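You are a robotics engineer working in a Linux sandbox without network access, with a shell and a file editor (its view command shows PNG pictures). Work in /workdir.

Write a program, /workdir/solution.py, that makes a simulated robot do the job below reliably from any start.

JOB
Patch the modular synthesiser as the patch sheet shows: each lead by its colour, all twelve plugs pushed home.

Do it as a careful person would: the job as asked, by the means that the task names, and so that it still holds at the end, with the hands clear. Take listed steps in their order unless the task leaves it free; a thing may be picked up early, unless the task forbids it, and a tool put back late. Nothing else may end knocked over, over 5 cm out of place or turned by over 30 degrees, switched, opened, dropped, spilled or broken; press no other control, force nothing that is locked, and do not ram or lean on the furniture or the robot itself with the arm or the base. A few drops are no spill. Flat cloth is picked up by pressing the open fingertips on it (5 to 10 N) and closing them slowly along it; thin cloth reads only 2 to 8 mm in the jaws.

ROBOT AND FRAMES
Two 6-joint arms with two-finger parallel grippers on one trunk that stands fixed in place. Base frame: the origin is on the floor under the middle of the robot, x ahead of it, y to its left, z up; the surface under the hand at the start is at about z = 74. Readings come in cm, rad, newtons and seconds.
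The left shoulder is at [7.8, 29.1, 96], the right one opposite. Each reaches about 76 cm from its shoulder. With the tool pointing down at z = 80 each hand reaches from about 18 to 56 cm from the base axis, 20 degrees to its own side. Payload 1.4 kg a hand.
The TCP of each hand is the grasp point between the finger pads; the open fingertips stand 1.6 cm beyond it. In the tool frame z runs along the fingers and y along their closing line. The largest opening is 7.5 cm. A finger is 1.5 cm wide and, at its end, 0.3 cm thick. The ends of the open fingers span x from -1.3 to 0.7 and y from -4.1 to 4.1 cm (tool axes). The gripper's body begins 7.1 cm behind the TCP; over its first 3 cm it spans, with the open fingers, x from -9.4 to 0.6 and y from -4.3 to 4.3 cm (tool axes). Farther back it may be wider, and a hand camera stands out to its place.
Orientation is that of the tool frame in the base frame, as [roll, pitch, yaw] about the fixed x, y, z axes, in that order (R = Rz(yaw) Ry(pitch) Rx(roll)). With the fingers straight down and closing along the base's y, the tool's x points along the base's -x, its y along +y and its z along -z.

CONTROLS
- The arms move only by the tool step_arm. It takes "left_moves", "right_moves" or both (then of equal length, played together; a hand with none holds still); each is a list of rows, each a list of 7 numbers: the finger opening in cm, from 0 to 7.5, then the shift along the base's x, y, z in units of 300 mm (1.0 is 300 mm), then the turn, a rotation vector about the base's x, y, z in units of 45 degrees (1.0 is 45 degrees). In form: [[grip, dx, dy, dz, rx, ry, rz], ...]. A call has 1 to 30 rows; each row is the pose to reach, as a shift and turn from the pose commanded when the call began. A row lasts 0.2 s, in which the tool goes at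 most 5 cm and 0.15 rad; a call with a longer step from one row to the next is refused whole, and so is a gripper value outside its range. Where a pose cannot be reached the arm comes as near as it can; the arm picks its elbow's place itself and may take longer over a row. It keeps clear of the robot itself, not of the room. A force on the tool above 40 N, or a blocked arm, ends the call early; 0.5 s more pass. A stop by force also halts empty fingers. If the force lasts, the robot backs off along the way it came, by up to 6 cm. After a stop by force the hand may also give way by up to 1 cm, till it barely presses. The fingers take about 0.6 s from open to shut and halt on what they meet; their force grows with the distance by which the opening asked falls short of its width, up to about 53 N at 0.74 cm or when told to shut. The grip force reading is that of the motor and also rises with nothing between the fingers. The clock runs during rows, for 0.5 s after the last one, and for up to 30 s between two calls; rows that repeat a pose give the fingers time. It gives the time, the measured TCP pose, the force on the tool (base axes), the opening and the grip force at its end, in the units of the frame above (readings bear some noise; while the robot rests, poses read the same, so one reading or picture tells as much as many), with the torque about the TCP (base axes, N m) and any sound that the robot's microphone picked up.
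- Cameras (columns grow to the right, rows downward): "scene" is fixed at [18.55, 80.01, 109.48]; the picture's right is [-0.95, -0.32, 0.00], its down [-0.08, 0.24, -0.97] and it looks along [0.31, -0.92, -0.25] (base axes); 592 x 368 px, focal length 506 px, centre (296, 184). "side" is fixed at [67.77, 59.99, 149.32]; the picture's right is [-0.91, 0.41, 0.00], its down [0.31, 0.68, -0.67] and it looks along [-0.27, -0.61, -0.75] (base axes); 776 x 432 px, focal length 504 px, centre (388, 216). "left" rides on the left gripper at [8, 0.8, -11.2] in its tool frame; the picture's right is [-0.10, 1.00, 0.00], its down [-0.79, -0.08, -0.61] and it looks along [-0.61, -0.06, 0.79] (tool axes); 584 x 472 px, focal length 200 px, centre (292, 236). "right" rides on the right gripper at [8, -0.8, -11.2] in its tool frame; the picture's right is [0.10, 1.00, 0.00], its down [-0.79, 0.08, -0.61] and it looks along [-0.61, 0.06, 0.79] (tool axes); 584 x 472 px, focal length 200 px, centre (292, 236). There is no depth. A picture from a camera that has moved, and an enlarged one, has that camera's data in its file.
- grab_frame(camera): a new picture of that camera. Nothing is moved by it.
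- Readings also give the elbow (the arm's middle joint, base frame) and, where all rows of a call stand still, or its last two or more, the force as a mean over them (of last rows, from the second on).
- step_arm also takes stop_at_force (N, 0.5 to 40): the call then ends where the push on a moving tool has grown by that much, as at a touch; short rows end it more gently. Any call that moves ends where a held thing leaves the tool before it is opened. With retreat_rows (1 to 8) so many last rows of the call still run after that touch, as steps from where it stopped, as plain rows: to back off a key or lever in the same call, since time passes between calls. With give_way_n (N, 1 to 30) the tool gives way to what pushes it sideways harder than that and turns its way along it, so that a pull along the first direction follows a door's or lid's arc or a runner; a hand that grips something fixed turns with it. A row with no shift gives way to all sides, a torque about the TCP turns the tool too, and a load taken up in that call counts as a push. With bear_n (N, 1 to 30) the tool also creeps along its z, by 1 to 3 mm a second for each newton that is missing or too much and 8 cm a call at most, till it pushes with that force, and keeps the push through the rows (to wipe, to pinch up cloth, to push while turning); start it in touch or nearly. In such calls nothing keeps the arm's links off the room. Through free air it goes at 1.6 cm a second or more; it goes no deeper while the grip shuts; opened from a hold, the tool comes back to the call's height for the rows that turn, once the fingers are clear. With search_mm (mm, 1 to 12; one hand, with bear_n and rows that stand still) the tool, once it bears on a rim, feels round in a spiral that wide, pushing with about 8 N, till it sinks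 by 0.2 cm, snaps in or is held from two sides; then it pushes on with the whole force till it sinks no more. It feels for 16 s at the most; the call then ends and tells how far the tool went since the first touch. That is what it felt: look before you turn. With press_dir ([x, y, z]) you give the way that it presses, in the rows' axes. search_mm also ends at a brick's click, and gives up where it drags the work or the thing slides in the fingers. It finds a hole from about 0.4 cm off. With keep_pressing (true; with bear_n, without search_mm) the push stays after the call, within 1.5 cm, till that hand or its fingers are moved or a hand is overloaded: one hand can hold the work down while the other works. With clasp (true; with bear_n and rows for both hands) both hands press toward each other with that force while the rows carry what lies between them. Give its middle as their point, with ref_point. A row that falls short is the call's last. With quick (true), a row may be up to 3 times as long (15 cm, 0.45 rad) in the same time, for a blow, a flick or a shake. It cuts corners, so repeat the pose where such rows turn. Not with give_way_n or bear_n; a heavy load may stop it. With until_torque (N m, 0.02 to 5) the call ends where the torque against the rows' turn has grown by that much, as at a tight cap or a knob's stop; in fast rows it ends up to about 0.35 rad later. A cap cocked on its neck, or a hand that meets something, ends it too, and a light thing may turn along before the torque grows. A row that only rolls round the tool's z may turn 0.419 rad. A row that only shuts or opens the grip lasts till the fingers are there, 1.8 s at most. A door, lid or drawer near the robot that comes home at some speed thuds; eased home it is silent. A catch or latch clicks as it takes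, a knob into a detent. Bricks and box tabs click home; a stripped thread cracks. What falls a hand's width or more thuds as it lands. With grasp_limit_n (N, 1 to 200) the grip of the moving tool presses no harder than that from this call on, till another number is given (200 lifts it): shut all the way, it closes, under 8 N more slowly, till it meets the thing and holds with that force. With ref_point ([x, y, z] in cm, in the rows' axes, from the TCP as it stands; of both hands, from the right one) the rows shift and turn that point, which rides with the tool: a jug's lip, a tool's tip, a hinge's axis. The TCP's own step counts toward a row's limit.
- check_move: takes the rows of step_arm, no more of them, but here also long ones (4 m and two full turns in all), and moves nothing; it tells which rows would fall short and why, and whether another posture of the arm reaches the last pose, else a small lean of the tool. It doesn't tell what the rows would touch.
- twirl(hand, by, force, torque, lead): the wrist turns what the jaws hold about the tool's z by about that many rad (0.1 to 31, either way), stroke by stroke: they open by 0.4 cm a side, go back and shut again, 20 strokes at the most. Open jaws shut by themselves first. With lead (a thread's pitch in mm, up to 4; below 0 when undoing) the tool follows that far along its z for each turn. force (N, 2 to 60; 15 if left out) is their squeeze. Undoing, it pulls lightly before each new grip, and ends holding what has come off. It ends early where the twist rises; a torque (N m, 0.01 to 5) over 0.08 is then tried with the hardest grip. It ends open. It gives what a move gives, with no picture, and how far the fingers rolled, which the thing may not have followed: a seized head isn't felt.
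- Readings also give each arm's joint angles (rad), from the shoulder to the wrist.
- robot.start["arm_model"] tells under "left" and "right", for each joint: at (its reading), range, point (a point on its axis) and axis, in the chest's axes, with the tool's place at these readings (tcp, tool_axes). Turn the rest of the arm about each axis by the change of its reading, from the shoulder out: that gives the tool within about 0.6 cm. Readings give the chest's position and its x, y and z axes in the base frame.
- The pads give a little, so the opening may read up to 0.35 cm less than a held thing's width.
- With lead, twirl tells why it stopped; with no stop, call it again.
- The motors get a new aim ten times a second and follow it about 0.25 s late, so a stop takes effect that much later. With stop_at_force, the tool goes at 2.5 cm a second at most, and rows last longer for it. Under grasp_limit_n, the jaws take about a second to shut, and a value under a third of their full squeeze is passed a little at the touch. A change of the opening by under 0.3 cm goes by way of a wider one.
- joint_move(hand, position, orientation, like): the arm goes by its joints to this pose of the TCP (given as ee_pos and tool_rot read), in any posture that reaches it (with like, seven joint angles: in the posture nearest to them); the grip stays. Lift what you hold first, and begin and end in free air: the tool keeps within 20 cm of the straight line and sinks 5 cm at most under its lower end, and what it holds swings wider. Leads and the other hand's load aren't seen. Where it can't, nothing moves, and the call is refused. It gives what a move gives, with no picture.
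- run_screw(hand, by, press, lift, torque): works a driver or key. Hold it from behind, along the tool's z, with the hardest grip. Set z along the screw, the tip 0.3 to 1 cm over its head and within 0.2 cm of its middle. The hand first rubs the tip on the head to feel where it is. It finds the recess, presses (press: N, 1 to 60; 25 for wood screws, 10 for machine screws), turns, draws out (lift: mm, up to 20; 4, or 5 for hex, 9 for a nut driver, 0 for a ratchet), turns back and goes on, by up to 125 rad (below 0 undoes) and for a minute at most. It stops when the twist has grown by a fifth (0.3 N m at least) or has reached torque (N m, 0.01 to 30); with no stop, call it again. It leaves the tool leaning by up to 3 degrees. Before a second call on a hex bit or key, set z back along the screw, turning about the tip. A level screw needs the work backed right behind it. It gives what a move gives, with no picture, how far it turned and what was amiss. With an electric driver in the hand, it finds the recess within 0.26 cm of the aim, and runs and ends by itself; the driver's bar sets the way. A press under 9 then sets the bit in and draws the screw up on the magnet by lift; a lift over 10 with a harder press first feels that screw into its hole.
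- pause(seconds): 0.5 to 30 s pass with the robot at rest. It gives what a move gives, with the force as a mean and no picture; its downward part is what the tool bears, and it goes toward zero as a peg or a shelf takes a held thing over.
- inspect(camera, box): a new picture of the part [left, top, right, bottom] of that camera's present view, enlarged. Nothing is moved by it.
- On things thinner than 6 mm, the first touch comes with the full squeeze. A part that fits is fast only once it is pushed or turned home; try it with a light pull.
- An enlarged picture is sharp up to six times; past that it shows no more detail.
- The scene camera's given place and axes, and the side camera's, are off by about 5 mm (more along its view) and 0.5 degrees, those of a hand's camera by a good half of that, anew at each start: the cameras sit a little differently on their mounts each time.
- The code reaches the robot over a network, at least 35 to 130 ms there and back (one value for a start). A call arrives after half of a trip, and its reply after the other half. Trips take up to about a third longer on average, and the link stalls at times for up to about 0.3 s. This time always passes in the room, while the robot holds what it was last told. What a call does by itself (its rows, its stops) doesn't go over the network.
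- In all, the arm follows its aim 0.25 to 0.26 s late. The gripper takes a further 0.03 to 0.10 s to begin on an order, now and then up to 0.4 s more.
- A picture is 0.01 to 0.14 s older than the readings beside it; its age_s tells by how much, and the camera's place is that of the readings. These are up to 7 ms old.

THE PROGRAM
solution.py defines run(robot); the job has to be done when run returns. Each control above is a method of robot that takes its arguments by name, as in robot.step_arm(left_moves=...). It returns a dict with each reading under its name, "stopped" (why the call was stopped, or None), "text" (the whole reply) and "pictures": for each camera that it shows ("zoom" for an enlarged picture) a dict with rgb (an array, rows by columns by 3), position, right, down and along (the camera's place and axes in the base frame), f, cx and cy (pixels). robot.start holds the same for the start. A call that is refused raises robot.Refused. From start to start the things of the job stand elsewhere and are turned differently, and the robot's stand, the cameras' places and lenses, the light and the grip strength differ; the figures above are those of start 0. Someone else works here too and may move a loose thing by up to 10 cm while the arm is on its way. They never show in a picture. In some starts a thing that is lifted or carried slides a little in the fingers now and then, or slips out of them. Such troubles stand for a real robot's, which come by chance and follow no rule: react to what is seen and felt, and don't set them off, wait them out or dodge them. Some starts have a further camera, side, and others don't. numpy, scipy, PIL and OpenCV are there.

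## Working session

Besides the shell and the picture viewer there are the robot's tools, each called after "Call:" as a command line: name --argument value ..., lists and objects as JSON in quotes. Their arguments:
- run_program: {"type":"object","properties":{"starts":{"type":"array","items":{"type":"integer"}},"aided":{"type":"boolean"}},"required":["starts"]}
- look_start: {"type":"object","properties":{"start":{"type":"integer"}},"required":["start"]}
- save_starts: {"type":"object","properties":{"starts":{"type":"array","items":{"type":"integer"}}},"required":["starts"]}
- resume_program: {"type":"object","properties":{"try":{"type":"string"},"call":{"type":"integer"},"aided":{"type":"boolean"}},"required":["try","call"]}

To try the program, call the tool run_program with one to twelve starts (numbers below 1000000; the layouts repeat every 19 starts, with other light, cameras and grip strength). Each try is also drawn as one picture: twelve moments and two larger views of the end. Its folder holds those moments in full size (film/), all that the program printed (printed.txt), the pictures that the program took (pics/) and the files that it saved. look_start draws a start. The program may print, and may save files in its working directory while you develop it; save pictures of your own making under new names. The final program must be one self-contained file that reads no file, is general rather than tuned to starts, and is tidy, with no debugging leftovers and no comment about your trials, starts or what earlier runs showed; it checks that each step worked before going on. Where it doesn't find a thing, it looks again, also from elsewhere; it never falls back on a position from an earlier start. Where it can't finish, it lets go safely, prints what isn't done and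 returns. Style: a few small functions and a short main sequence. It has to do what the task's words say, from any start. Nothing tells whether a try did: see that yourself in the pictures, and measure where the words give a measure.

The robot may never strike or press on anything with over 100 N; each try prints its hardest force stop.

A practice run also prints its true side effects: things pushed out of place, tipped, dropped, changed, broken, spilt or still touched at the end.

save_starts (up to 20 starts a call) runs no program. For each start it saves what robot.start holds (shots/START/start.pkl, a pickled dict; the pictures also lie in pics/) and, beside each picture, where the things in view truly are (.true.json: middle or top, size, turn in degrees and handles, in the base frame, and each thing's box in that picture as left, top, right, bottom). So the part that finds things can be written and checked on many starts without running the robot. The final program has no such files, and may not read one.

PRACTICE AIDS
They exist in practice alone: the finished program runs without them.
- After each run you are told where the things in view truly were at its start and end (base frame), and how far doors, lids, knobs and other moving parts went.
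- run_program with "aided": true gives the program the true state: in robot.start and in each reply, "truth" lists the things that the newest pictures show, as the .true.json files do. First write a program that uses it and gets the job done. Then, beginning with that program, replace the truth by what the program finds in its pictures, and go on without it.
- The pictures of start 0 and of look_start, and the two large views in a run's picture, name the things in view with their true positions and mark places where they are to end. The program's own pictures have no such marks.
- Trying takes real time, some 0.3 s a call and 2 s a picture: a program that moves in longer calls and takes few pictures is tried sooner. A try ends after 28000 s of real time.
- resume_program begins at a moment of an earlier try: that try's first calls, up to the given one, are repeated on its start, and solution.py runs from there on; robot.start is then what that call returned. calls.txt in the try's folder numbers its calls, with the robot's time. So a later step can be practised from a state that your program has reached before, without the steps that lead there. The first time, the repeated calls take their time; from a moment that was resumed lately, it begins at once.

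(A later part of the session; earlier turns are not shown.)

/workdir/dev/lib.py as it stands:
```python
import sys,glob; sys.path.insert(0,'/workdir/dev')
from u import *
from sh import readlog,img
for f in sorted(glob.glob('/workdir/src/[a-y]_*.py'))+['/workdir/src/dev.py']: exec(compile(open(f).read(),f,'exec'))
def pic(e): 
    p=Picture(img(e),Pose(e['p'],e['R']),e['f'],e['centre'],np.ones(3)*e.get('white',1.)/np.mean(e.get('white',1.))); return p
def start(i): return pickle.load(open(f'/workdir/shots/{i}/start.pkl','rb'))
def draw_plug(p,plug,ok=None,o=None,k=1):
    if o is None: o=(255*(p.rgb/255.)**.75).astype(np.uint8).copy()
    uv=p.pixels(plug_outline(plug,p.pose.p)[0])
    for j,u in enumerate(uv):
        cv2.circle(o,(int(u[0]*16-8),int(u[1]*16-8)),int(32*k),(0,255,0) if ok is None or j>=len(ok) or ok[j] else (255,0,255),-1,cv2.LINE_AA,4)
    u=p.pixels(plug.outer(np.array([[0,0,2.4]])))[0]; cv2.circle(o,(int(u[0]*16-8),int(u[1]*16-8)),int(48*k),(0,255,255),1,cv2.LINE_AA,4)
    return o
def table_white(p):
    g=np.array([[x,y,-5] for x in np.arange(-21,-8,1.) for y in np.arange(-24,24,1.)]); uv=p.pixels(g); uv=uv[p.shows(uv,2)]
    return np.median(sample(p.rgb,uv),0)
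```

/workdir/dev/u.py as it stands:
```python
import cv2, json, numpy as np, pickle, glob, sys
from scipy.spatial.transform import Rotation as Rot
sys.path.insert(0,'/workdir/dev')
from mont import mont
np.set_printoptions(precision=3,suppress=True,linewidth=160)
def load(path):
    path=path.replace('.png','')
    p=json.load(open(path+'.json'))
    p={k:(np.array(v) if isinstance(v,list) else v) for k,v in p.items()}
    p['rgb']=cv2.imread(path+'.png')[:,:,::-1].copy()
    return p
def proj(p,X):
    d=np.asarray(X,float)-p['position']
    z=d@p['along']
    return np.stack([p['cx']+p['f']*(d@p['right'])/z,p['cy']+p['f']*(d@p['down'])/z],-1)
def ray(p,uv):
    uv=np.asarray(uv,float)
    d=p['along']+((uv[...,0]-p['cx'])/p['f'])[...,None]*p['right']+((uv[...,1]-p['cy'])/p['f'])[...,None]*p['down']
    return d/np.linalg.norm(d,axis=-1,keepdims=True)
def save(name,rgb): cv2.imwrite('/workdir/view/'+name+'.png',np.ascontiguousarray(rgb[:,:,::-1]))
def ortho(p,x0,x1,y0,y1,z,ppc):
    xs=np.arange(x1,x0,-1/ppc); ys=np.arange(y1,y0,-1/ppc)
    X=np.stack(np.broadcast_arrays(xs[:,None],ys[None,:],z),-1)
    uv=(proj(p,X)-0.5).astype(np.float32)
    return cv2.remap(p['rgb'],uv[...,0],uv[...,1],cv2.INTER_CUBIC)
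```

Call:
run_program --starts '[76,85,86,94,91,77,82,81,78,83,89,92]' --aided true

```text
start 76: the program ran to its end; ended at 246 s after 175 calls; force stops 1, the hardest at 40 N; side effects: none; picture: runs/017_start76/film.png
truly, at the start (base frame, cm): red patch lead middle [33.1, 4.4, 74.3]; red plug middle [33.0, 17.6, 74.6], turned 1.0 degrees; red plug middle [33.1, -8.8, 74.6], turned 180.0 degrees; yellow patch lead middle [36.3, -0.7, 74.3]; yellow plug middle [37.4, 15.4, 74.6], turned 176.0 degrees; yellow plug middle [35.4, -16.9, 74.6], turned -3.0 degrees; blue patch lead middle [39.9, 3.8, 74.3]; blue plug middle [39.6, 22.0, 74.6], turned -179.0 degrees; blue plug middle [40.4, -14.4, 74.6], turned 2.0 degrees; green patch lead middle [70.3, 8.0, 74.3]; green plug middle [70.2, 22.2, 74.6], turned 0.0 degrees; green plug middle [70.2, -6.2, 74.6], turned 180.0 degrees; purple patch lead middle [44.5, 6.2, 74.3]; purple plug middle [44.9, 25.4, 74.6], turned 177.0 degrees; purple plug middle [44.1, -13.0, 74.6], turned 0.0 degrees; orange patch lead middle [65.2, 2.6, 74.3]
truly, at the end (base frame, cm): red patch lead middle [33.1, 4.4, 74.3]; red plug middle [33.0, 17.6, 74.6], turned 1.0 degrees; red plug middle [33.1, -8.8, 74.6], turned 180.0 degrees; yellow patch lead middle [36.3, -0.7, 74.3]; yellow plug middle [37.4, 15.4, 74.6], turned 176.0 degrees; yellow plug middle [35.4, -16.9, 74.6], turned -3.0 degrees; blue patch lead middle [39.9, 3.8, 74.3]; blue plug middle [39.5, 22.0, 74.6], turned 78.0 degrees; blue plug middle [40.3, -14.4, 74.6], turned 67.0 degrees; green patch lead middle [70.3, 8.0, 74.3]; green plug middle [70.2, 22.2, 74.6], turned 0.0 degrees; green plug middle [70.2, -6.2, 74.6], turned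 180.0 degrees; purple patch lead middle [44.5, 6.2, 74.3]; purple plug middle [44.9, 25.4, 74.6], turned 177.0 degrees; purple plug middle [44.1, -13.0, 74.6], turned 0.0 degrees; orange patch lead middle [38.9, 2.3, 74.4]
41 orange: the jaws didn't close on the plug alone
69 orange: the jaws didn't close on the plug alone
143 green: the jaws didn't close on the plug alone
176 green: the green plug isn't where it was seen
214 green: the jaws didn't close on the plug alone
245 green: the green plug isn't where it was seen
245 gathered {'orange': 67, 'red': 82, 'yellow': 99, 'blue': 100, 'green': 0, 'purple': 103}

start 85: the program ran to its end; ended at 121 s after 86 calls; force stops 0; side effects: none; picture: runs/017_start85/film.png
truly, at the start (base frame, cm): red patch lead middle [33.5, -11.8, 74.3]; red plug middle [34.0, 1.4, 74.6], turned -2.0 degrees; red plug middle [32.8, -25.0, 74.6], turned 177.0 degrees; yellow patch lead middle [36.5, -0.2, 74.3]; yellow plug middle [36.3, 16.0, 74.6], turned -179.0 degrees; yellow plug middle [36.9, -16.4, 74.6], turned 2.0 degrees; blue patch lead middle [40.3, -4.1, 74.3]; blue plug middle [40.4, 14.1, 74.6], turned 180.0 degrees; blue plug middle [40.4, -22.3, 74.6], turned 0.0 degrees; green patch lead middle [69.7, -12.5, 74.3]; green plug middle [69.6, 1.7, 74.6], turned 1.0 degrees; green plug middle [69.7, -26.7, 74.6], turned 180.0 degrees; purple patch lead middle [44.3, -3.1, 74.3]; purple plug middle [45.1, 16.1, 74.6], turned 176.0 degrees; purple plug middle [43.6, -22.2, 74.6], turned -1.0 degrees; orange patch lead middle [67.3, -1.3, 74.3]
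truly, at the end (base frame, cm): red patch lead middle [33.5, -11.8, 74.3]; red plug middle [34.0, 1.4, 74.6], turned -2.0 degrees; red plug middle [32.8, -25.0, 74.6], turned 177.0 degrees; yellow patch lead middle [36.5, -0.2, 74.3]; yellow plug middle [36.2, 16.0, 74.6], turned 178.0 degrees; yellow plug middle [36.9, -16.4, 74.6], turned 5.0 degrees; blue patch lead middle [40.3, -4.1, 74.3]; blue plug middle [40.4, 14.1, 74.6], turned 180.0 degrees; blue plug middle [40.4, -22.3, 74.6], turned 1.0 degrees; green patch lead middle [40.9, -12.0, 74.8]; green plug middle [36.1, 1.4, 74.7], turned -156.0 degrees; green plug middle [44.1, -25.5, 74.7], turned -9.0 degrees; purple patch lead middle [44.4, -3.1, 74.3]; purple plug middle [45.0, 16.1, 74.6], turned 170.0 degrees; purple plug middle [42.9, -22.3, 74.6], turned -5.0 degrees; orange patch lead middle [37.0, -5.9, 74.4]
120 gathered {'orange': 55, 'red': 43, 'yellow': 82, 'blue': 104, 'green': 72, 'purple': 101}

start 86: the program ran to its end; ended at 105 s after 73 calls; force stops 0; side effects: none; picture: runs/017_start86/film.png
truly, at the start (base frame, cm): red patch lead middle [33.9, 9.6, 74.3]; red plug middle [33.7, 22.8, 74.6], turned 1.0 degrees; red plug middle [33.9, -3.6, 74.6], turned 180.0 degrees; yellow patch lead middle [37.3, 8.0, 74.3]; yellow plug middle [37.4, 24.2, 74.6], turned 180.0 degrees; yellow plug middle [37.4, -8.2, 74.6], turned 0.0 degrees; blue patch lead middle [40.3, 5.9, 74.3]; blue plug middle [40.4, 24.1, 74.6], turned 180.0 degrees; blue plug middle [40.4, -12.3, 74.6], turned 0.0 degrees; green patch lead middle [74.5, 11.8, 74.3]; green plug middle [76.0, 25.9, 74.6], turned -6.0 degrees; green plug middle [72.9, -2.3, 74.6], turned 173.0 degrees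; purple patch lead middle [43.3, 5.3, 74.3]; purple plug middle [43.3, 24.5, 74.6], turned 179.0 degrees; purple plug middle [43.3, -13.9, 74.6], turned 1.0 degrees; orange patch lead middle [66.4, 3.6, 74.3]
truly, at the end (base frame, cm): red patch lead middle [33.9, 9.6, 74.3]; red plug middle [33.8, 22.8, 74.6], turned 176.0 degrees; red plug middle [34.0, -3.6, 74.6], turned 4.0 degrees; yellow patch lead middle [37.3, 8.0, 74.3]; yellow plug middle [37.4, 24.2, 74.6], turned 180.0 degrees; yellow plug middle [37.4, -8.2, 74.6], turned 0.0 degrees; blue patch lead middle [40.2, 5.9, 74.3]; blue plug middle [40.3, 24.1, 74.6], turned 177.0 degrees; blue plug middle [39.7, -12.3, 74.6], turned 0.0 degrees; green patch lead middle [40.9, -3.0, 74.3]; green plug middle [42.0, 11.1, 74.6], turned 174.0 degrees; green plug middle [40.8, -17.1, 74.6], turned -10.0 degrees; purple patch lead middle [43.3, 5.3, 74.3]; purple plug middle [43.3, 24.5, 74.6], turned 179.0 degrees; purple plug middle [43.3, -13.9, 74.6], turned 1.0 degrees; orange patch lead middle [34.8, -3.3, 74.7]
104 gathered {'orange': 42, 'red': 48, 'yellow': 102, 'blue': 112, 'green': 78, 'purple': 98}

start 94: the program ran to its end; ended at 183 s after 135 calls; force stops 0; side effects: none; picture: runs/017_start94/film.png
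truly, at the start (base frame, cm): red patch lead middle [34.8, -1.3, 74.3]; red plug middle [34.9, 11.9, 74.6], turned 0.0 degrees; red plug middle [34.3, -14.5, 74.6], turned 178.0 degrees; yellow patch lead middle [35.2, 12.2, 74.3]; yellow plug middle [33.2, 28.3, 74.6], turned -173.0 degrees; yellow plug middle [37.3, -3.8, 74.6], turned 8.0 degrees; blue patch lead middle [39.1, 6.0, 74.3]; blue plug middle [39.1, 24.2, 74.6], turned 180.0 degrees; blue plug middle [39.2, -12.2, 74.6], turned 1.0 degrees; green patch lead middle [69.0, 15.4, 74.3]; green plug middle [66.3, 29.3, 74.6], turned 13.0 degrees; green plug middle [70.5, 1.3, 74.6], turned -179.0 degrees; purple patch lead middle [43.5, 7.3, 74.3]; purple plug middle [43.7, 26.5, 74.6], turned 178.0 degrees; purple plug middle [43.3, -11.9, 74.6], turned 0.0 degrees; orange patch lead middle [68.5, -1.9, 74.3]
truly, at the end (base frame, cm): red patch lead middle [34.8, -1.3, 74.3]; red plug middle [34.9, 11.9, 74.6], turned 0.0 degrees; red plug middle [34.3, -14.5, 74.6], turned 178.0 degrees; yellow patch lead middle [35.2, 12.2, 74.3]; yellow plug middle [33.2, 28.3, 74.6], turned -173.0 degrees; yellow plug middle [37.3, -3.8, 74.6], turned 8.0 degrees; blue patch lead middle [39.1, 6.0, 74.3]; blue plug middle [39.1, 24.2, 74.6], turned 180.0 degrees; blue plug middle [39.2, -12.2, 74.6], turned 1.0 degrees; green patch lead middle [43.4, 0.8, 74.5]; green plug middle [42.4, 14.7, 74.6], turned -159.0 degrees; green plug middle [45.3, -13.2, 74.6], turned 9.0 degrees; purple patch lead middle [43.7, 7.4, 74.3]; purple plug middle [43.7, 26.5, 74.6], turned 173.0 degrees; purple plug middle [43.3, -11.8, 74.6], turned 12.0 degrees; orange patch lead middle [69.2, -2.1, 74.3]
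51 orange: the jaws didn't close on the plug alone
65 orange: the orange plug isn't where it was seen
98 orange: the jaws didn't close on the plug alone
126 orange: the jaws didn't close on the plug alone
182 gathered {'orange': 4, 'red': 71, 'yellow': 103, 'blue': 101, 'green': 72, 'purple': 78}

start 91: the program ran to its end; ended at 196 s after 145 calls; force stops 0; side effects: none; picture: runs/017_start91/film.png
truly, at the start (base frame, cm): red patch lead middle [33.4, -8.0, 74.3]; red plug middle [33.8, 5.2, 74.6], turned -2.0 degrees; red plug middle [32.8, -21.2, 74.6], turned 178.0 degrees; yellow patch lead middle [36.4, -7.1, 74.3]; yellow plug middle [37.1, 9.1, 74.6], turned 177.0 degrees; yellow plug middle [35.9, -23.3, 74.6], turned -2.0 degrees; blue patch lead middle [40.3, -9.1, 74.3]; blue plug middle [40.4, 9.1, 74.6], turned 180.0 degrees; blue plug middle [40.4, -27.3, 74.6], turned 0.0 degrees; green patch lead middle [71.0, -6.5, 74.3]; green plug middle [70.8, 7.7, 74.6], turned 1.0 degrees; green plug middle [71.1, -20.7, 74.6], turned -180.0 degrees; purple patch lead middle [43.9, -13.9, 74.3]; purple plug middle [43.3, 5.3, 74.6], turned -180.0 degrees; purple plug middle [44.5, -33.1, 74.6], turned 3.0 degrees; orange patch lead middle [67.6, -6.4, 74.3]
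truly, at the end (base frame, cm): red patch lead middle [33.4, -8.0, 74.3]; red plug middle [33.8, 5.2, 74.6], turned 2.0 degrees; red plug middle [32.9, -21.2, 74.6], turned 175.0 degrees; yellow patch lead middle [36.4, -7.1, 74.3]; yellow plug middle [37.0, 9.1, 74.6], turned 172.0 degrees; yellow plug middle [35.8, -23.3, 74.6], turned 7.0 degrees; blue patch lead middle [40.3, -9.1, 74.3]; blue plug middle [40.3, 9.1, 74.6], turned 4.0 degrees; blue plug middle [40.0, -27.3, 74.6], turned 172.0 degrees; green patch lead middle [39.2, -18.4, 74.6]; green plug middle [35.9, -4.6, 74.6], turned -162.0 degrees; green plug middle [41.4, -32.1, 74.6], turned -11.0 degrees; purple patch lead middle [43.9, -13.9, 74.3]; purple plug middle [43.3, 5.3, 74.6], turned -180.0 degrees; purple plug middle [44.5, -33.1, 74.6], turned 3.0 degrees; orange patch lead middle [70.1, -6.8, 74.3]
38 orange: the jaws didn't close on the plug alone
64 orange: the jaws didn't close on the plug alone
100 orange: the jaws didn't close on the plug alone
140 orange: the jaws didn't close on the plug alone
195 gathered {'orange': 0, 'red': 79, 'yellow': 92, 'blue': 92, 'green': 70, 'purple': 95}

start 77: the program ran to its end; ended at 164 s after 111 calls; force stops 0; side effects: none; picture: runs/017_start77/film.png
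truly, at the start (base frame, cm): red patch lead middle [32.8, -8.7, 74.3]; red plug middle [32.3, 4.4, 74.6], turned 2.0 degrees; red plug middle [33.2, -21.9, 74.6], turned -178.0 degrees; yellow patch lead middle [36.4, -3.0, 74.3]; yellow plug middle [35.8, 13.2, 74.6], turned -178.0 degrees; yellow plug middle [37.2, -19.2, 74.6], turned 3.0 degrees; blue patch lead middle [40.3, -4.1, 74.3]; blue plug middle [40.4, 14.1, 74.6], turned 180.0 degrees; blue plug middle [40.4, -22.3, 74.6], turned 0.0 degrees; green patch lead middle [70.9, 2.2, 74.3]; green plug middle [70.3, 16.4, 74.6], turned 2.0 degrees; green plug middle [71.2, -12.0, 74.6], turned -179.0 degrees; purple patch lead middle [43.3, -4.7, 74.3]; purple plug middle [43.3, 14.5, 74.6], turned 179.0 degrees; purple plug middle [43.3, -23.9, 74.6], turned 1.0 degrees; orange patch lead middle [68.3, -7.5, 74.3]
truly, at the end (base frame, cm): red patch lead middle [32.8, -8.7, 74.3]; red plug middle [32.3, 4.4, 74.6], turned 3.0 degrees; red plug middle [33.2, -21.9, 74.6], turned -177.0 degrees; yellow patch lead middle [36.4, -3.0, 74.3]; yellow plug middle [35.7, 13.2, 74.6], turned 178.0 degrees; yellow plug middle [37.1, -19.2, 74.6], turned 8.0 degrees; blue patch lead middle [40.3, -4.1, 74.3]; blue plug middle [39.7, 14.0, 74.6], turned -179.0 degrees; blue plug middle [40.3, -22.4, 74.6], turned 3.0 degrees; green patch lead middle [41.7, 4.1, 74.5]; green plug middle [40.4, 18.1, 74.8], turned -45.0 degrees; green plug middle [43.5, -10.0, 74.6], turned -159.0 degrees; purple patch lead middle [43.3, -4.7, 74.3]; purple plug middle [43.3, 14.5, 74.6], turned 170.0 degrees; purple plug middle [43.3, -23.9, 74.6], turned 7.0 degrees; orange patch lead middle [36.3, 4.4, 74.5]
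99 green: the jaws didn't close on the plug alone
163 gathered {'orange': 66, 'red': 58, 'yellow': 86, 'blue': 94, 'green': 72, 'purple': 92}

start 82: the program ran to its end; ended at 228 s after 167 calls; force stops 0; side effects: none; picture: runs/017_start82/film.png
truly, at the start (base frame, cm): red patch lead middle [33.9, -13.9, 74.3]; red plug middle [33.7, -0.7, 74.6], turned 1.0 degrees; red plug middle [33.9, -27.1, 74.6], turned 180.0 degrees; yellow patch lead middle [37.3, -7.0, 74.3]; yellow plug middle [37.4, 9.2, 74.6], turned 180.0 degrees; yellow plug middle [37.4, -23.2, 74.6], turned 0.0 degrees; blue patch lead middle [40.3, -9.1, 74.3]; blue plug middle [40.4, 9.1, 74.6], turned 180.0 degrees; blue plug middle [40.4, -27.3, 74.6], turned 0.0 degrees; green patch lead middle [72.3, -17.6, 74.3]; green plug middle [71.4, -3.4, 74.6], turned 4.0 degrees; green plug middle [72.9, -31.8, 74.6], turned -177.0 degrees; purple patch lead middle [43.3, -9.7, 74.3]; purple plug middle [43.3, 9.5, 74.6], turned 179.0 degrees; purple plug middle [43.3, -28.9, 74.6], turned 1.0 degrees; orange patch lead middle [67.9, -11.2, 74.3]
truly, at the end (base frame, cm): red patch lead middle [33.8, -13.9, 74.3]; red plug middle [33.9, -0.7, 74.6], turned 6.0 degrees; red plug middle [34.0, -27.1, 74.6], turned 175.0 degrees; yellow patch lead middle [37.3, -7.0, 74.3]; yellow plug middle [37.3, 9.2, 74.6], turned 175.0 degrees; yellow plug middle [37.3, -23.2, 74.6], turned 11.0 degrees; blue patch lead middle [40.3, -9.2, 74.3]; blue plug middle [40.3, 9.0, 74.6], turned 179.0 degrees; blue plug middle [40.1, -27.4, 74.6], turned 0.0 degrees; green patch lead middle [38.2, -18.6, 74.9]; green plug middle [34.8, -4.8, 74.7], turned -163.0 degrees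; green plug middle [39.8, -32.0, 74.7], turned -30.0 degrees; purple patch lead middle [43.3, -9.7, 74.3]; purple plug middle [43.3, 9.5, 74.6], turned 179.0 degrees; purple plug middle [43.3, -28.9, 74.6], turned 1.0 degrees; orange patch lead middle [35.9, -17.7, 74.5]
34 orange: the jaws didn't close on the plug alone
58 orange: the jaws didn't close on the plug alone
86 orange: the orange plug isn't where it was seen
171 green: the jaws didn't close on the plug alone
227 gathered {'orange': 71, 'red': 79, 'yellow': 107, 'blue': 111, 'green': 80, 'purple': 103}

start 81: the program ran to its end; ended at 133 s after 90 calls; force stops 0; side effects: none; picture: runs/017_start81/film.png
truly, at the start (base frame, cm): red patch lead middle [33.0, -2.0, 74.3]; red plug middle [33.1, 11.2, 74.6], turned 0.0 degrees; red plug middle [32.8, -15.2, 74.6], turned 179.0 degrees; yellow patch lead middle [36.0, 1.4, 74.3]; yellow plug middle [35.9, 17.6, 74.6], turned -179.0 degrees; yellow plug middle [36.4, -14.8, 74.6], turned 1.0 degrees; blue patch lead middle [38.6, -4.7, 74.3]; blue plug middle [39.7, 13.5, 74.6], turned 176.0 degrees; blue plug middle [37.7, -22.9, 74.6], turned -3.0 degrees; green patch lead middle [65.1, -11.6, 74.5]; green plug middle [67.9, -25.5, 74.6], turned -171.0 degrees; purple patch lead middle [42.8, -7.5, 74.3]; purple plug middle [42.7, 11.7, 74.6], turned 179.0 degrees; purple plug middle [42.9, -26.7, 74.6], turned 1.0 degrees; orange patch lead middle [65.0, 3.0, 74.3]; orange plug middle [66.3, 16.1, 74.6], turned -5.0 degrees
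truly, at the end (base frame, cm): red patch lead middle [33.0, -2.0, 74.3]; red plug middle [33.1, 11.2, 74.6], turned 0.0 degrees; red plug middle [32.8, -15.2, 74.6], turned 179.0 degrees; yellow patch lead middle [36.0, 1.4, 74.3]; yellow plug middle [35.8, 17.6, 74.6], turned 175.0 degrees; yellow plug middle [36.3, -14.8, 74.6], turned 10.0 degrees; blue patch lead middle [38.6, -4.7, 74.3]; blue plug middle [38.6, 13.5, 74.6], turned 170.0 degrees; blue plug middle [37.6, -22.8, 74.6], turned 164.0 degrees; green patch lead middle [40.9, -10.5, 74.5]; green plug middle [43.5, 3.4, 74.6], turned 173.0 degrees; green plug middle [40.3, -24.5, 74.8], turned -44.0 degrees; purple patch lead middle [42.8, -7.5, 74.3]; purple plug middle [42.7, 11.6, 74.6], turned 169.0 degrees; purple plug middle [42.9, -26.7, 74.6], turned 10.0 degrees; orange patch lead middle [37.5, 6.1, 74.7]
84 green: the right arm was held up on its way
132 gathered {'orange': 74, 'red': 68, 'yellow': 84, 'blue': 99, 'green': 57, 'purple': 100}

start 78: the program ran to its end; ended at 100 s after 72 calls; force stops 0; side effects: none; picture: runs/017_start78/film.png
truly, at the start (base frame, cm): red patch lead middle [33.9, 19.8, 74.3]; red plug middle [24.5, 29.1, 74.6], turned 46.0 degrees; red plug middle [43.2, 10.5, 74.6], turned -135.0 degrees; yellow patch lead middle [32.3, 27.0, 74.3]; yellow plug middle [21.1, 38.7, 74.6], turned -136.0 degrees; yellow plug middle [43.6, 15.4, 74.6], turned 44.0 degrees; blue patch lead middle [34.9, 29.1, 74.3]; blue plug middle [22.1, 42.1, 74.6], turned -135.0 degrees; blue plug middle [47.9, 16.3, 74.6], turned 45.0 degrees; green patch lead middle [54.6, 51.8, 74.3]; green plug middle [44.6, 61.8, 74.6], turned 45.0 degrees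; green plug middle [64.6, 41.7, 74.6], turned -135.0 degrees; purple patch lead middle [37.5, 30.8, 74.3]; purple plug middle [23.9, 44.4, 74.6], turned -136.0 degrees; purple plug middle [51.1, 17.3, 74.6], turned 46.0 degrees; orange patch lead middle [54.0, 48.2, 74.3]
truly, at the end (base frame, cm): red patch lead middle [33.9, 19.8, 74.3]; red plug middle [24.5, 29.1, 74.6], turned 46.0 degrees; red plug middle [43.2, 10.5, 74.6], turned -135.0 degrees; yellow patch lead middle [32.3, 27.0, 74.3]; yellow plug middle [21.1, 38.7, 74.6], turned 98.0 degrees; yellow plug middle [43.6, 15.4, 74.6], turned -137.0 degrees; blue patch lead middle [34.9, 29.1, 74.3]; blue plug middle [22.1, 42.1, 74.6], turned -135.0 degrees; blue plug middle [47.9, 16.3, 74.6], turned 45.0 degrees; green patch lead middle [39.4, 25.2, 75.2]; green plug middle [33.8, 38.0, 74.6], turned -138.0 degrees; green plug middle [45.1, 12.3, 74.8], turned 18.0 degrees; purple patch lead middle [37.5, 30.8, 74.3]; purple plug middle [23.9, 44.4, 74.6], turned 171.0 degrees; purple plug middle [51.1, 17.3, 74.6], turned 63.0 degrees; orange patch lead middle [31.1, 35.1, 74.6]
99 gathered {'orange': 73, 'red': 77, 'yellow': 91, 'blue': 94, 'green': 77, 'purple': 107}

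start 83: the program ran to its end; ended at 90 s after 61 calls; force stops 0; side effects: none; picture: runs/017_start83/film.png
truly, at the start (base frame, cm): red patch lead middle [30.1, 25.6, 74.3]; red plug middle [20.8, 35.0, 74.6], turned 45.0 degrees; red plug middle [39.3, 16.2, 74.6], turned -136.0 degrees; yellow patch lead middle [31.3, 28.5, 74.3]; yellow plug middle [19.9, 40.0, 74.6], turned -135.0 degrees; yellow plug middle [42.8, 17.1, 74.6], turned 45.0 degrees; blue patch lead middle [34.9, 29.2, 74.3]; blue plug middle [22.1, 42.1, 74.6], turned -135.0 degrees; blue plug middle [47.9, 16.3, 74.6], turned 45.0 degrees; green patch lead middle [61.8, 45.6, 74.3]; green plug middle [52.0, 55.8, 74.6], turned 44.0 degrees; green plug middle [71.6, 35.3, 74.6], turned -137.0 degrees; purple patch lead middle [38.9, 31.3, 74.3]; purple plug middle [25.6, 45.2, 74.6], turned -137.0 degrees; purple plug middle [52.3, 17.5, 74.6], turned 45.0 degrees; orange patch lead middle [50.1, 53.4, 74.3]
truly, at the end (base frame, cm): red patch lead middle [30.1, 25.6, 74.3]; red plug middle [20.8, 35.0, 74.6], turned 45.0 degrees; red plug middle [39.3, 16.2, 74.6], turned -136.0 degrees; yellow patch lead middle [31.3, 28.5, 74.3]; yellow plug middle [19.9, 40.0, 74.6], turned -136.0 degrees; yellow plug middle [42.8, 17.1, 74.6], turned 47.0 degrees; blue patch lead middle [34.9, 29.1, 74.3]; blue plug middle [22.1, 42.0, 74.6], turned 130.0 degrees; blue plug middle [47.8, 16.3, 74.6], turned 50.0 degrees; green patch lead middle [35.8, 31.0, 74.4]; green plug middle [27.4, 42.2, 74.6], turned -124.0 degrees; green plug middle [43.7, 19.2, 74.7], turned 21.0 degrees; purple patch lead middle [39.1, 31.4, 74.3]; purple plug middle [26.2, 45.7, 74.6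], turned -141.0 degrees; purple plug middle [52.2, 17.5, 74.6], turned 47.0 degrees; orange patch lead middle [35.9, 27.4, 74.7]
89 gathered {'orange': 72, 'red': 70, 'yellow': 98, 'blue': 90, 'green': 75, 'purple': 98}

start 89: the program ran to its end; ended at 92 s after 68 calls; force stops 0; side effects: none; picture: runs/017_start89/film.png
truly, at the start (base frame, cm): red patch lead middle [29.9, 24.9, 74.3]; red plug middle [20.9, 34.6, 74.6], turned 43.0 degrees; red plug middle [38.8, 15.1, 74.6], turned -138.0 degrees; yellow patch lead middle [34.9, 24.9, 74.3]; yellow plug middle [23.6, 36.5, 74.6], turned -136.0 degrees; yellow plug middle [46.3, 13.4, 74.6], turned 45.0 degrees; blue patch lead middle [38.5, 25.6, 74.3]; blue plug middle [25.7, 38.5, 74.6], turned -135.0 degrees; blue plug middle [51.4, 12.8, 74.6], turned 45.0 degrees; green patch lead middle [58.2, 48.3, 74.3]; green plug middle [48.1, 58.3, 74.6], turned 45.0 degrees; green plug middle [68.2, 38.2, 74.6], turned -135.0 degrees; purple patch lead middle [41.0, 27.3, 74.3]; purple plug middle [27.4, 40.9, 74.6], turned -136.0 degrees; purple plug middle [54.6, 13.8, 74.6], turned 46.0 degrees; orange patch lead middle [60.5, 40.8, 74.3]
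truly, at the end (base frame, cm): red patch lead middle [29.9, 24.9, 74.3]; red plug middle [21.0, 34.6, 74.6], turned 44.0 degrees; red plug middle [38.9, 15.2, 74.6], turned -138.0 degrees; yellow patch lead middle [34.9, 24.9, 74.3]; yellow plug middle [23.5, 36.4, 74.6], turned -139.0 degrees; yellow plug middle [46.2, 13.3, 74.6], turned 50.0 degrees; blue patch lead middle [38.3, 25.4, 74.3]; blue plug middle [24.6, 37.4, 74.6], turned 55.0 degrees; blue plug middle [51.3, 12.7, 74.6], turned -138.0 degrees; green patch lead middle [31.8, 27.6, 74.7]; green plug middle [25.7, 40.0, 74.6], turned -130.0 degrees; green plug middle [37.4, 14.6, 74.6], turned 23.0 degrees; purple patch lead middle [41.0, 27.3, 74.3]; purple plug middle [27.7, 41.1, 74.6], turned -143.0 degrees; purple plug middle [54.6, 13.7, 74.6], turned 49.0 degrees; orange patch lead middle [38.1, 23.1, 74.8]
91 gathered {'orange': 78, 'red': 75, 'yellow': 104, 'blue': 93, 'green': 86, 'purple': 80}

start 92: the program ran to its end; ended at 122 s after 85 calls; force stops 0; side effects: none; picture: runs/017_start92/film.png
truly, at the start (base frame, cm): red patch lead middle [36.7, 17.4, 74.3]; red plug middle [27.4, 26.8, 74.6], turned 45.0 degrees; red plug middle [45.8, 7.9, 74.6], turned -136.0 degrees; yellow patch lead middle [37.2, 22.2, 74.3]; yellow plug middle [25.7, 33.5, 74.6], turned -135.0 degrees; yellow plug middle [48.9, 11.0, 74.6], turned 46.0 degrees; blue patch lead middle [42.9, 19.7, 74.3]; blue plug middle [30.4, 33.0, 74.6], turned -137.0 degrees; blue plug middle [55.4, 6.5, 74.6], turned 44.0 degrees; green patch lead middle [57.1, 49.8, 74.3]; green plug middle [47.1, 59.9, 74.6], turned 45.0 degrees; green plug middle [67.0, 39.6, 74.6], turned -136.0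 degrees; purple patch lead middle [41.8, 25.6, 74.3]; purple plug middle [28.4, 39.4, 74.6], turned -137.0 degrees; purple plug middle [55.2, 11.8, 74.6], turned 45.0 degrees; orange patch lead middle [62.5, 39.0, 74.3]
truly, at the end (base frame, cm): red patch lead middle [36.7, 17.4, 74.3]; red plug middle [27.4, 26.8, 74.6], turned 45.0 degrees; red plug middle [45.8, 7.9, 74.6], turned -136.0 degrees; yellow patch lead middle [37.2, 22.2, 74.3]; yellow plug middle [25.6, 33.4, 74.6], turned -137.0 degrees; yellow plug middle [48.9, 10.9, 74.6], turned 51.0 degrees; blue patch lead middle [42.8, 19.7, 74.3]; blue plug middle [30.3, 32.9, 74.6], turned 54.0 degrees; blue plug middle [55.3, 6.5, 74.6], turned -139.0 degrees; green patch lead middle [47.2, 17.6, 74.4]; green plug middle [37.4, 27.3, 74.6], turned -110.0 degrees; green plug middle [57.2, 7.6, 74.6], turned 48.0 degrees; purple patch lead middle [41.8, 25.6, 74.3]; purple plug middle [28.4, 39.4, 74.6], turned -137.0 degrees; purple plug middle [55.2, 11.8, 74.6], turned 45.0 degrees; orange patch lead middle [41.9, 19.5, 74.8]
28 orange: the orange plug isn't where it was seen
120 gathered {'orange': 52, 'red': 70, 'yellow': 91, 'blue': 83, 'green': 51, 'purple': 88}
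```

```bash
cd /workdir && python3 dev/takes.py 017 | cut -c1-230; cat dev/multi.py; cat dev/sh.py
```

```text
76 37.6 #7 NECK l phi122 tilt13 skew-4 e0.35 aside-0.25 gap-0.04 fault0.04 [10.83 7.65 -4.36] p [-1.7 0.16 -2.64] STOP => width 0.0 [-0.32 -0.18 0.51]
76 65.1 #15 NECK l phi117 tilt11 skew5 e0.51 aside-0.19 gap0.01 m1.5 [11.31 7.73 -4.38] p [-0.59 0.1 0.11] [-1.45 0.15 -1.79] => width 0.02 [-0.51 0.12 -0.2]
76 92.7 #22 NECK l phi113 tilt22 skew2 e0.39 aside-0.01 gap0.73 m2.5 [14.07 7.86 -4.4] p [-0.03 -0.03 -0.13] [0.18 0.08 -0.13] => width 0.44 [0.24 0.05 -0.09]
76 139.6 #34 NECK l phi-39 tilt37 skew4 e0.25 aside-0.08 gap0.22 m0.1 [16.06 -14.38 -4.4] U [-0.09 0.07 -0.42] [-0.73 0.1 -1.21] => dth 0.01 [-0.33 -0.12 -0.07]
76 175.7 #45 NECK r phi137 tilt-32 skew-3 e0.52 aside0.17 gap0.05 fault0.02 [16.44 -14.5 -4.4] U  => plug isn't where it was seen
76 209.5 #51 NECK l phi-35 tilt34 skew0 e0.34 aside0.06 gap0.26 m1.2 [16.06 -14.35 -4.4] U [0.11 0.11 0.09] [-0.29 -0.15 -0.8] => width 0.0 [0.11 -0.42 0.44]
76 245.2 #59 r phi-37 tilt0 skew51 e0.59 aside-0.00 gap0.25 m2.4 [16.1 -14.72 -4.4] U  => plug isn't where it was seen
77 41.4 #8 l phi136 tilt24 skew1 e0.27 aside-0.02 gap0.44 m1.9 [14.62 7.02 -4.4] ppU [-0.04 -0.07 -0.21] [0.29 -0.16 -0.11] => width 1.03 [0.29 -0.2 -0.]
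77 95.6 #21 r phi-91 tilt35 skew-3 e0.20 aside-0.25 gap-0.10 fault0.10 [15.75 -10.84 -4.4] p [-0.05 -0.11 0.15] [0.38 0.25 0.33] => width 0.01 [-0.24 0.2 -0.34]
77 134.2 #30 l phi142 tilt-1 skew38 e0.57 aside0.01 gap0.81 m3.5 [18.11 17.39 -4.4] U [-0.08 -0.14 0.03] [0.02 -0.22 -0.11] => dth 1.06 [-0.28 -0.47 -0.05]
78 30.1 #7 l phi-45 tilt0 skew0 e0.59 aside-0.05 gap1.12 m4.6 [12.87 -10.07 -4.4] p [0.06 0.05 -0.18] [0.12 -0.15 0.14] => width 1.06 [0.03 -0.11 0.13]
78 73.5 #20 l phi-82 tilt0 skew0 e0.59 aside0.01 gap2.19 m4.8 [13.78 19.54 -4.4] p [-0.06 -0.04 0.05] [0.26 -0.08 0.14] => width 1.1 [-0.08 -0.09 0.13]
81 33.2 #7 NECK l phi100 tilt21 skew-1 e0.44 aside0.01 gap1.04 m2.9 [14.51 17.74 -4.4] p [-0.18 0.08 -0.25] [0.38 -0.05 -0.04] => width 0.45 [0.53 -0.06 0.17]
81 84.2 #19 r phi125 tilt-14 skew-24 e0.36 aside-0.02 gap0.73 m2.6 [15.97 -17.9 -4.4] pp  => t arm was held up on its way
81 107.8 #25 r phi130 tilt-2 skew-49 e0.55 aside-0.03 gap0.63 fault0.01 [15.64 -17.92 -4.4] p [-0.08 -0.14 -0.13] [0.37 0.26 0.05] => width 1.07 [0.4 -0.13 0.07]
82 31.1 #5 NECK r phi-47 tilt-31 skew-8 e0.37 aside-0.06 gap0.12 m0.8 [13.82 12.83 -4.4] p [0.1 0.05 0.23] [0.25 0.37 0.1] => width 0.0 [0.35 0.41 0.34]
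82 55.0 #13 r phi135 tilt-30 skew1 e0.15 aside0.08 gap0.04 m0.3 [13.88 12.84 -4.4] p [0.01 0.08 0.17] [-0.99 -0.33 -1.] => idth 0.0 [-0.47 -0.04 -0.27]
82 85.5 #24 NECK r phi-46 tilt-28 skew0 e0.39 aside-0.10 gap0.18 m1.3 [13.79 12.94 -4.4] p  => plug isn't where it was seen
82 114.3 #31 r phi-93 tilt17 skew0 e0.37 aside-0.01 gap1.70 fault0.01 [15.07 -13.52 -4.4] p [0.11 -0.21 -0.] [0.24 0.34 0.22] => width 1.06 [0.26 0.37 0.23]
82 165.9 #46 NECK r phi-39 tilt-31 skew2 e0.56 aside-0.01 gap0.81 m3.1 [17.34 7.7 -4.4] pU [0.06 0.05 0.17] [0.04 -0.02 -0.06] => width 0.0 [0.26 0.05 0.39]
82 199.7 #54 r phi-51 tilt12 skew-31 e0.35 aside-0.00 gap1.10 fault0.01 [21.24 -20.45 -4.4] U [-0.06 0.22 0.1] [0.33 0.09 0.02] => width 0.98 [0.31 0.05 -0.02]
83 23.6 #5 l phi97 tilt0 skew0 e0.61 aside-0.01 gap1.42 m4.7 [12.25 17.06 -4.37] p [0.19 -0.06 0.04] [0.04 -0.09 0.02] => width 1.08 [0.4 -0.09 0.02]
83 65.8 #18 l phi124 tilt0 skew0 e0.59 aside0.00 gap0.76 m4.6 [15.83 4.46 -4.4] p [-0.15 -0.1 -0.05] [0.29 -0.06 0.16] => idth 1.06 [-0.08 -0.02 0.16]
85 32.5 #7 l phi119 tilt20 skew-1 e0.34 aside0.04 gap0.70 fault0.01 [13.67 13.69 -4.4] p [0.08 0.07 0.29] [0.38 -0.53 0.07] => width 1.07 [0.38 -0.54 0.11]
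85 92.2 #23 r phi121 tilt-11 skew-32 e0.38 aside0.01 gap1.41 m2.7 [13.6 -25.06 -4.4] pp [-0.01 -0.03 0.16] [0.27 0.03 -0.04] => idth 1.06 [0.35 -0.03 -0.03]
86 30.6 #7 r phi122 tilt-18 skew-1 e0.35 aside-0.02 gap0.66 m3.0 [13.62 -13.03 -4.39] p [-0.04 -0.03 0.02] [0.24 0.16 -0.08] => width 1.05 [0.37 0.18 0.13]
86 77.5 #21 r phi134 tilt-28 skew-15 e0.10 aside-0.04 gap0.72 fault0.01 [19.46 -5.21 -4.4] U [0.14 0.15 0.06] [0.09 0.04 -0.18] => width 1.04 [0.12 0.04 0.02]
89 26.8 #7 l phi-91 tilt0 skew0 e0.58 aside-0.05 gap0.92 m4.6 [14.52 10.7 -4.4] p [-0.05 0.06 -0.27] [0.28 -0.14 0.29] => width 1.08 [0.24 -0.15 0.29]
89 66.2 #20 l phi-71 tilt0 skew1 e0.60 aside0.01 gap1.29 m4.7 [18.03 18.34 -4.4] p [-0.15 0.13 -0.12] [0.04 -0.04 0.23] => idth 1.05 [-0.03 -0.03 0.23]
91 34.6 #7 l phi144 tilt-7 skew37 e0.54 aside-0.04 gap0.65 m3.1 [14.19 13.39 -4.39] pU [-0.24 0.18 -0.74] [0.04 -0.3 0.43] => width 0.01 [-0.1 -0.48 0.62]
91 61.6 #15 NECK l phi134 tilt30 skew0 e0.39 aside0.00 gap0.91 fault0.01 [18.13 12.25 -4.4] U [-0.02 0.04 -0.22] [0.61 -0.24 0.91] => width 1.01 [0.6 -0.26 0.97]
91 96.0 #22 l phi139 tilt21 skew0 e0.31 aside0.01 gap1.03 m3.0 [17.92 12.35 -4.4] U [-0.02 0.15 0.03] [0.32 -0.46 0.8] => width 0.01 [0.67 -0.43 1.2]
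91 136.8 #29 NECK l phi133 tilt27 skew2 e0.66 aside-0.01 gap0.83 m3.4 [17.88 12.35 -4.4] U [0.15 -0.17 0.39] [0.32 -0.33 0.57] => width 1.04 [0.36 -0.32 0.6]
91 170.3 #37 NECK r phi-91 tilt28 skew-3 e0.38 aside-0.23 gap0.66 fault0.01 [14.89 -14.22 -4.4] p [-0.05 -0.08 -0.34] [0.14 0.14 0.09] => width 0.5 [0.42 0.12 0.33]
92 28.4 #7 l phi146 tilt18 skew-10 e0.37 aside0.01 gap0.61 m3.0 [13.47 -11.47 -4.4] U  => plug isn't where it was seen
92 50.8 #14 l phi115 tilt0 skew0 e0.59 aside0.04 gap0.99 m4.7 [11.95 14.6 -4.4] p [0.01 -0.11 0.06] [0.16 -0.08 0.01] => width 1.05 [0.07 -0.04 0.01]
92 95.8 #27 l phi125 tilt0 skew1 e0.60 aside0.08 gap0.73 fault0.01 [16.73 27.02 -4.4] pU [-0. -0.04 0.09] [0.14 0.05 0.09] => width 1.04 [0.13 0.06 0.08]
94 47.8 #8 NECK r phi136 tilt-31 skew1 e0.39 aside-0.00 gap0.86 m2.4 [15.35 -20.7 -4.4] ppU [-0.11 -0.11 -0.19] [0.31 0.22 0.01] => width 0.0 [0.57 -0.06 0.51]
94 65.3 #15 r phi124 tilt-23 skew-23 e0.14 aside0.00 gap0.81 m1.5 [16.89 -20.52 -4.4] pU  => plug isn't where it was seen
94 95.3 #23 NECK r phi129 tilt-33 skew-7 e0.29 aside0.02 gap0.70 fault0.01 [16.92 -20.53 -4.4] pU [-0.08 0.02 -0.13] [0.22 0.28 0.2] => width 0.01 [0.47 0.24 0.71]
94 122.7 #31 r phi-71 tilt35 skew23 e0.12 aside-0.14 gap1.26 m0.7 [18.69 -20.28 -4.4] U [-0.22 0.02 -0.64] [0.32 0.08 0.12] => width 0.0 [0.8 0.32 0.97]
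94 154.2 #43 l phi139 tilt0 skew18 e0.60 aside-0.05 gap1.05 m4.1 [12.16 23.6 -4.4] U [-0.26 0.05 -0.36] [-0.09 0.04 -0.09] => width 1.05 [-0.15 0.05 -0.1]
#!/usr/bin/env python3
# multi.py RUNPREFIX start:idx ... montage over runs
import sys; sys.path.insert(0,'/workdir/dev')
exec(open('/workdir/dev/lib.py').read())
C={}; ims=[]; names=[]
for a in sys.argv[2:]:
    s,ii=a.split(':')
    L=C.setdefault(s,None) or readlog(f'{sys.argv[1]}_start{s}'); C[s]=L
    for i in map(int,ii.split(',')):
        p=pic(L[i]); o=(255*(p.rgb/255.)**.7).astype(np.uint8).copy()
        for f in L[i]['fits'][-1:]: draw_plug(p,Pose(*f['plug']),f['ok'],o,1.2)
        o=cv2.resize(o,None,fx=584/o.shape[1],fy=584/o.shape[1],interpolation=cv2.INTER_AREA)
        ims.append(o); names.append(f"{s}:{i} {L[i]['tag']} {L[i]['clock']:.0f}s")
n=len(ims); cols=min(n,2 if n==4 else 3 if n<=6 else 4 if n<=12 else 5 if n<=20 else 6)
save('a',mont(ims,cols,min(1,1700/584/cols),names))
#!/usr/bin/env python3
# sh.py run [idx...|tag]  montage of logged pictures, with fits drawn
import sys; sys.path.insert(0,'/workdir/dev')
from u import *
def readall(run):
    L=[]
    with open(sorted(glob.glob(f'/workdir/runs/{run}/log.pkl') or glob.glob(f'/workdir/runs/{run}*/log.pkl'))[-1],'rb') as f:
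        while True:
            try: L.append(pickle.load(f))
            except (EOFError,pickle.UnpicklingError): break
    return L
def readlog(run):
    P=[]
    for e in readall(run):
        k=e.get('kind','pic')
        if k=='pic': e['fits']=[]; P.append(e)
        elif k=='re': P[e['n']].update(tag=e['tag'] or P[e['n']]['tag'],p0=P[e['n']]['p'],R0=P[e['n']]['R'],p=e['p'],R=e['R'],white=e['white'])
        elif k=='fit':
            n=e['n']
            while P[n]['f']!=e['f']: n-=1
            P[n]['fits'].append(e)
    return P
def img(e): return cv2.imdecode(e['rgb'],1)
if __name__=='__main__':
    __name__='x'; exec(open('/workdir/dev/lib.py').read())
    L=readlog(sys.argv[1]); idx=[]
    for a in sys.argv[2:]:
        if not a[0].isdigit(): idx+=[i for i,e in enumerate(L) if e['tag']==a]
        elif '-' in a: x,y=a.split('-'); idx+=range(int(x),min(len(L),int(y)+1))
        else: idx.append(int(a))
    idx=sorted(idx) or range(len(L)); n=len(idx); cols=min(n,2 if n==4 else 3 if n<=6 else 4 if n<=12 else 5 if n<=20 else 6 if n<=30 else 8)
    ims=[]
    for i in idx:
        p=pic(L[i]); o=(255*(p.rgb/255.)**.75).astype(np.uint8).copy()
        for f in L[i]['fits'][-1:] if len({f['colour'] for f in L[i]['fits']})==1 and len(L[i]['fits'])<4 else L[i]['fits']: draw_plug(p,Pose(*f['plug']),f['ok'],o,1 if n<7 else 1.5)
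        ims.append(cv2.resize(o,None,fx=584/o.shape[1],fy=584/o.shape[1],interpolation=cv2.INTER_AREA))
    save('a',mont(ims,cols,min(1,1700/584/cols),[f"{i} {L[i]['tag']} {L[i]['clock']:.0f}s" for i in idx]))
```

```bash
cd /workdir && python3 dev/multi.py 017 76:5,6,7,8 76:13,14,15,16 76:32,33,34,35 77:19,20,21,22 82:3,4,5,6
```

```text
(no output)
```

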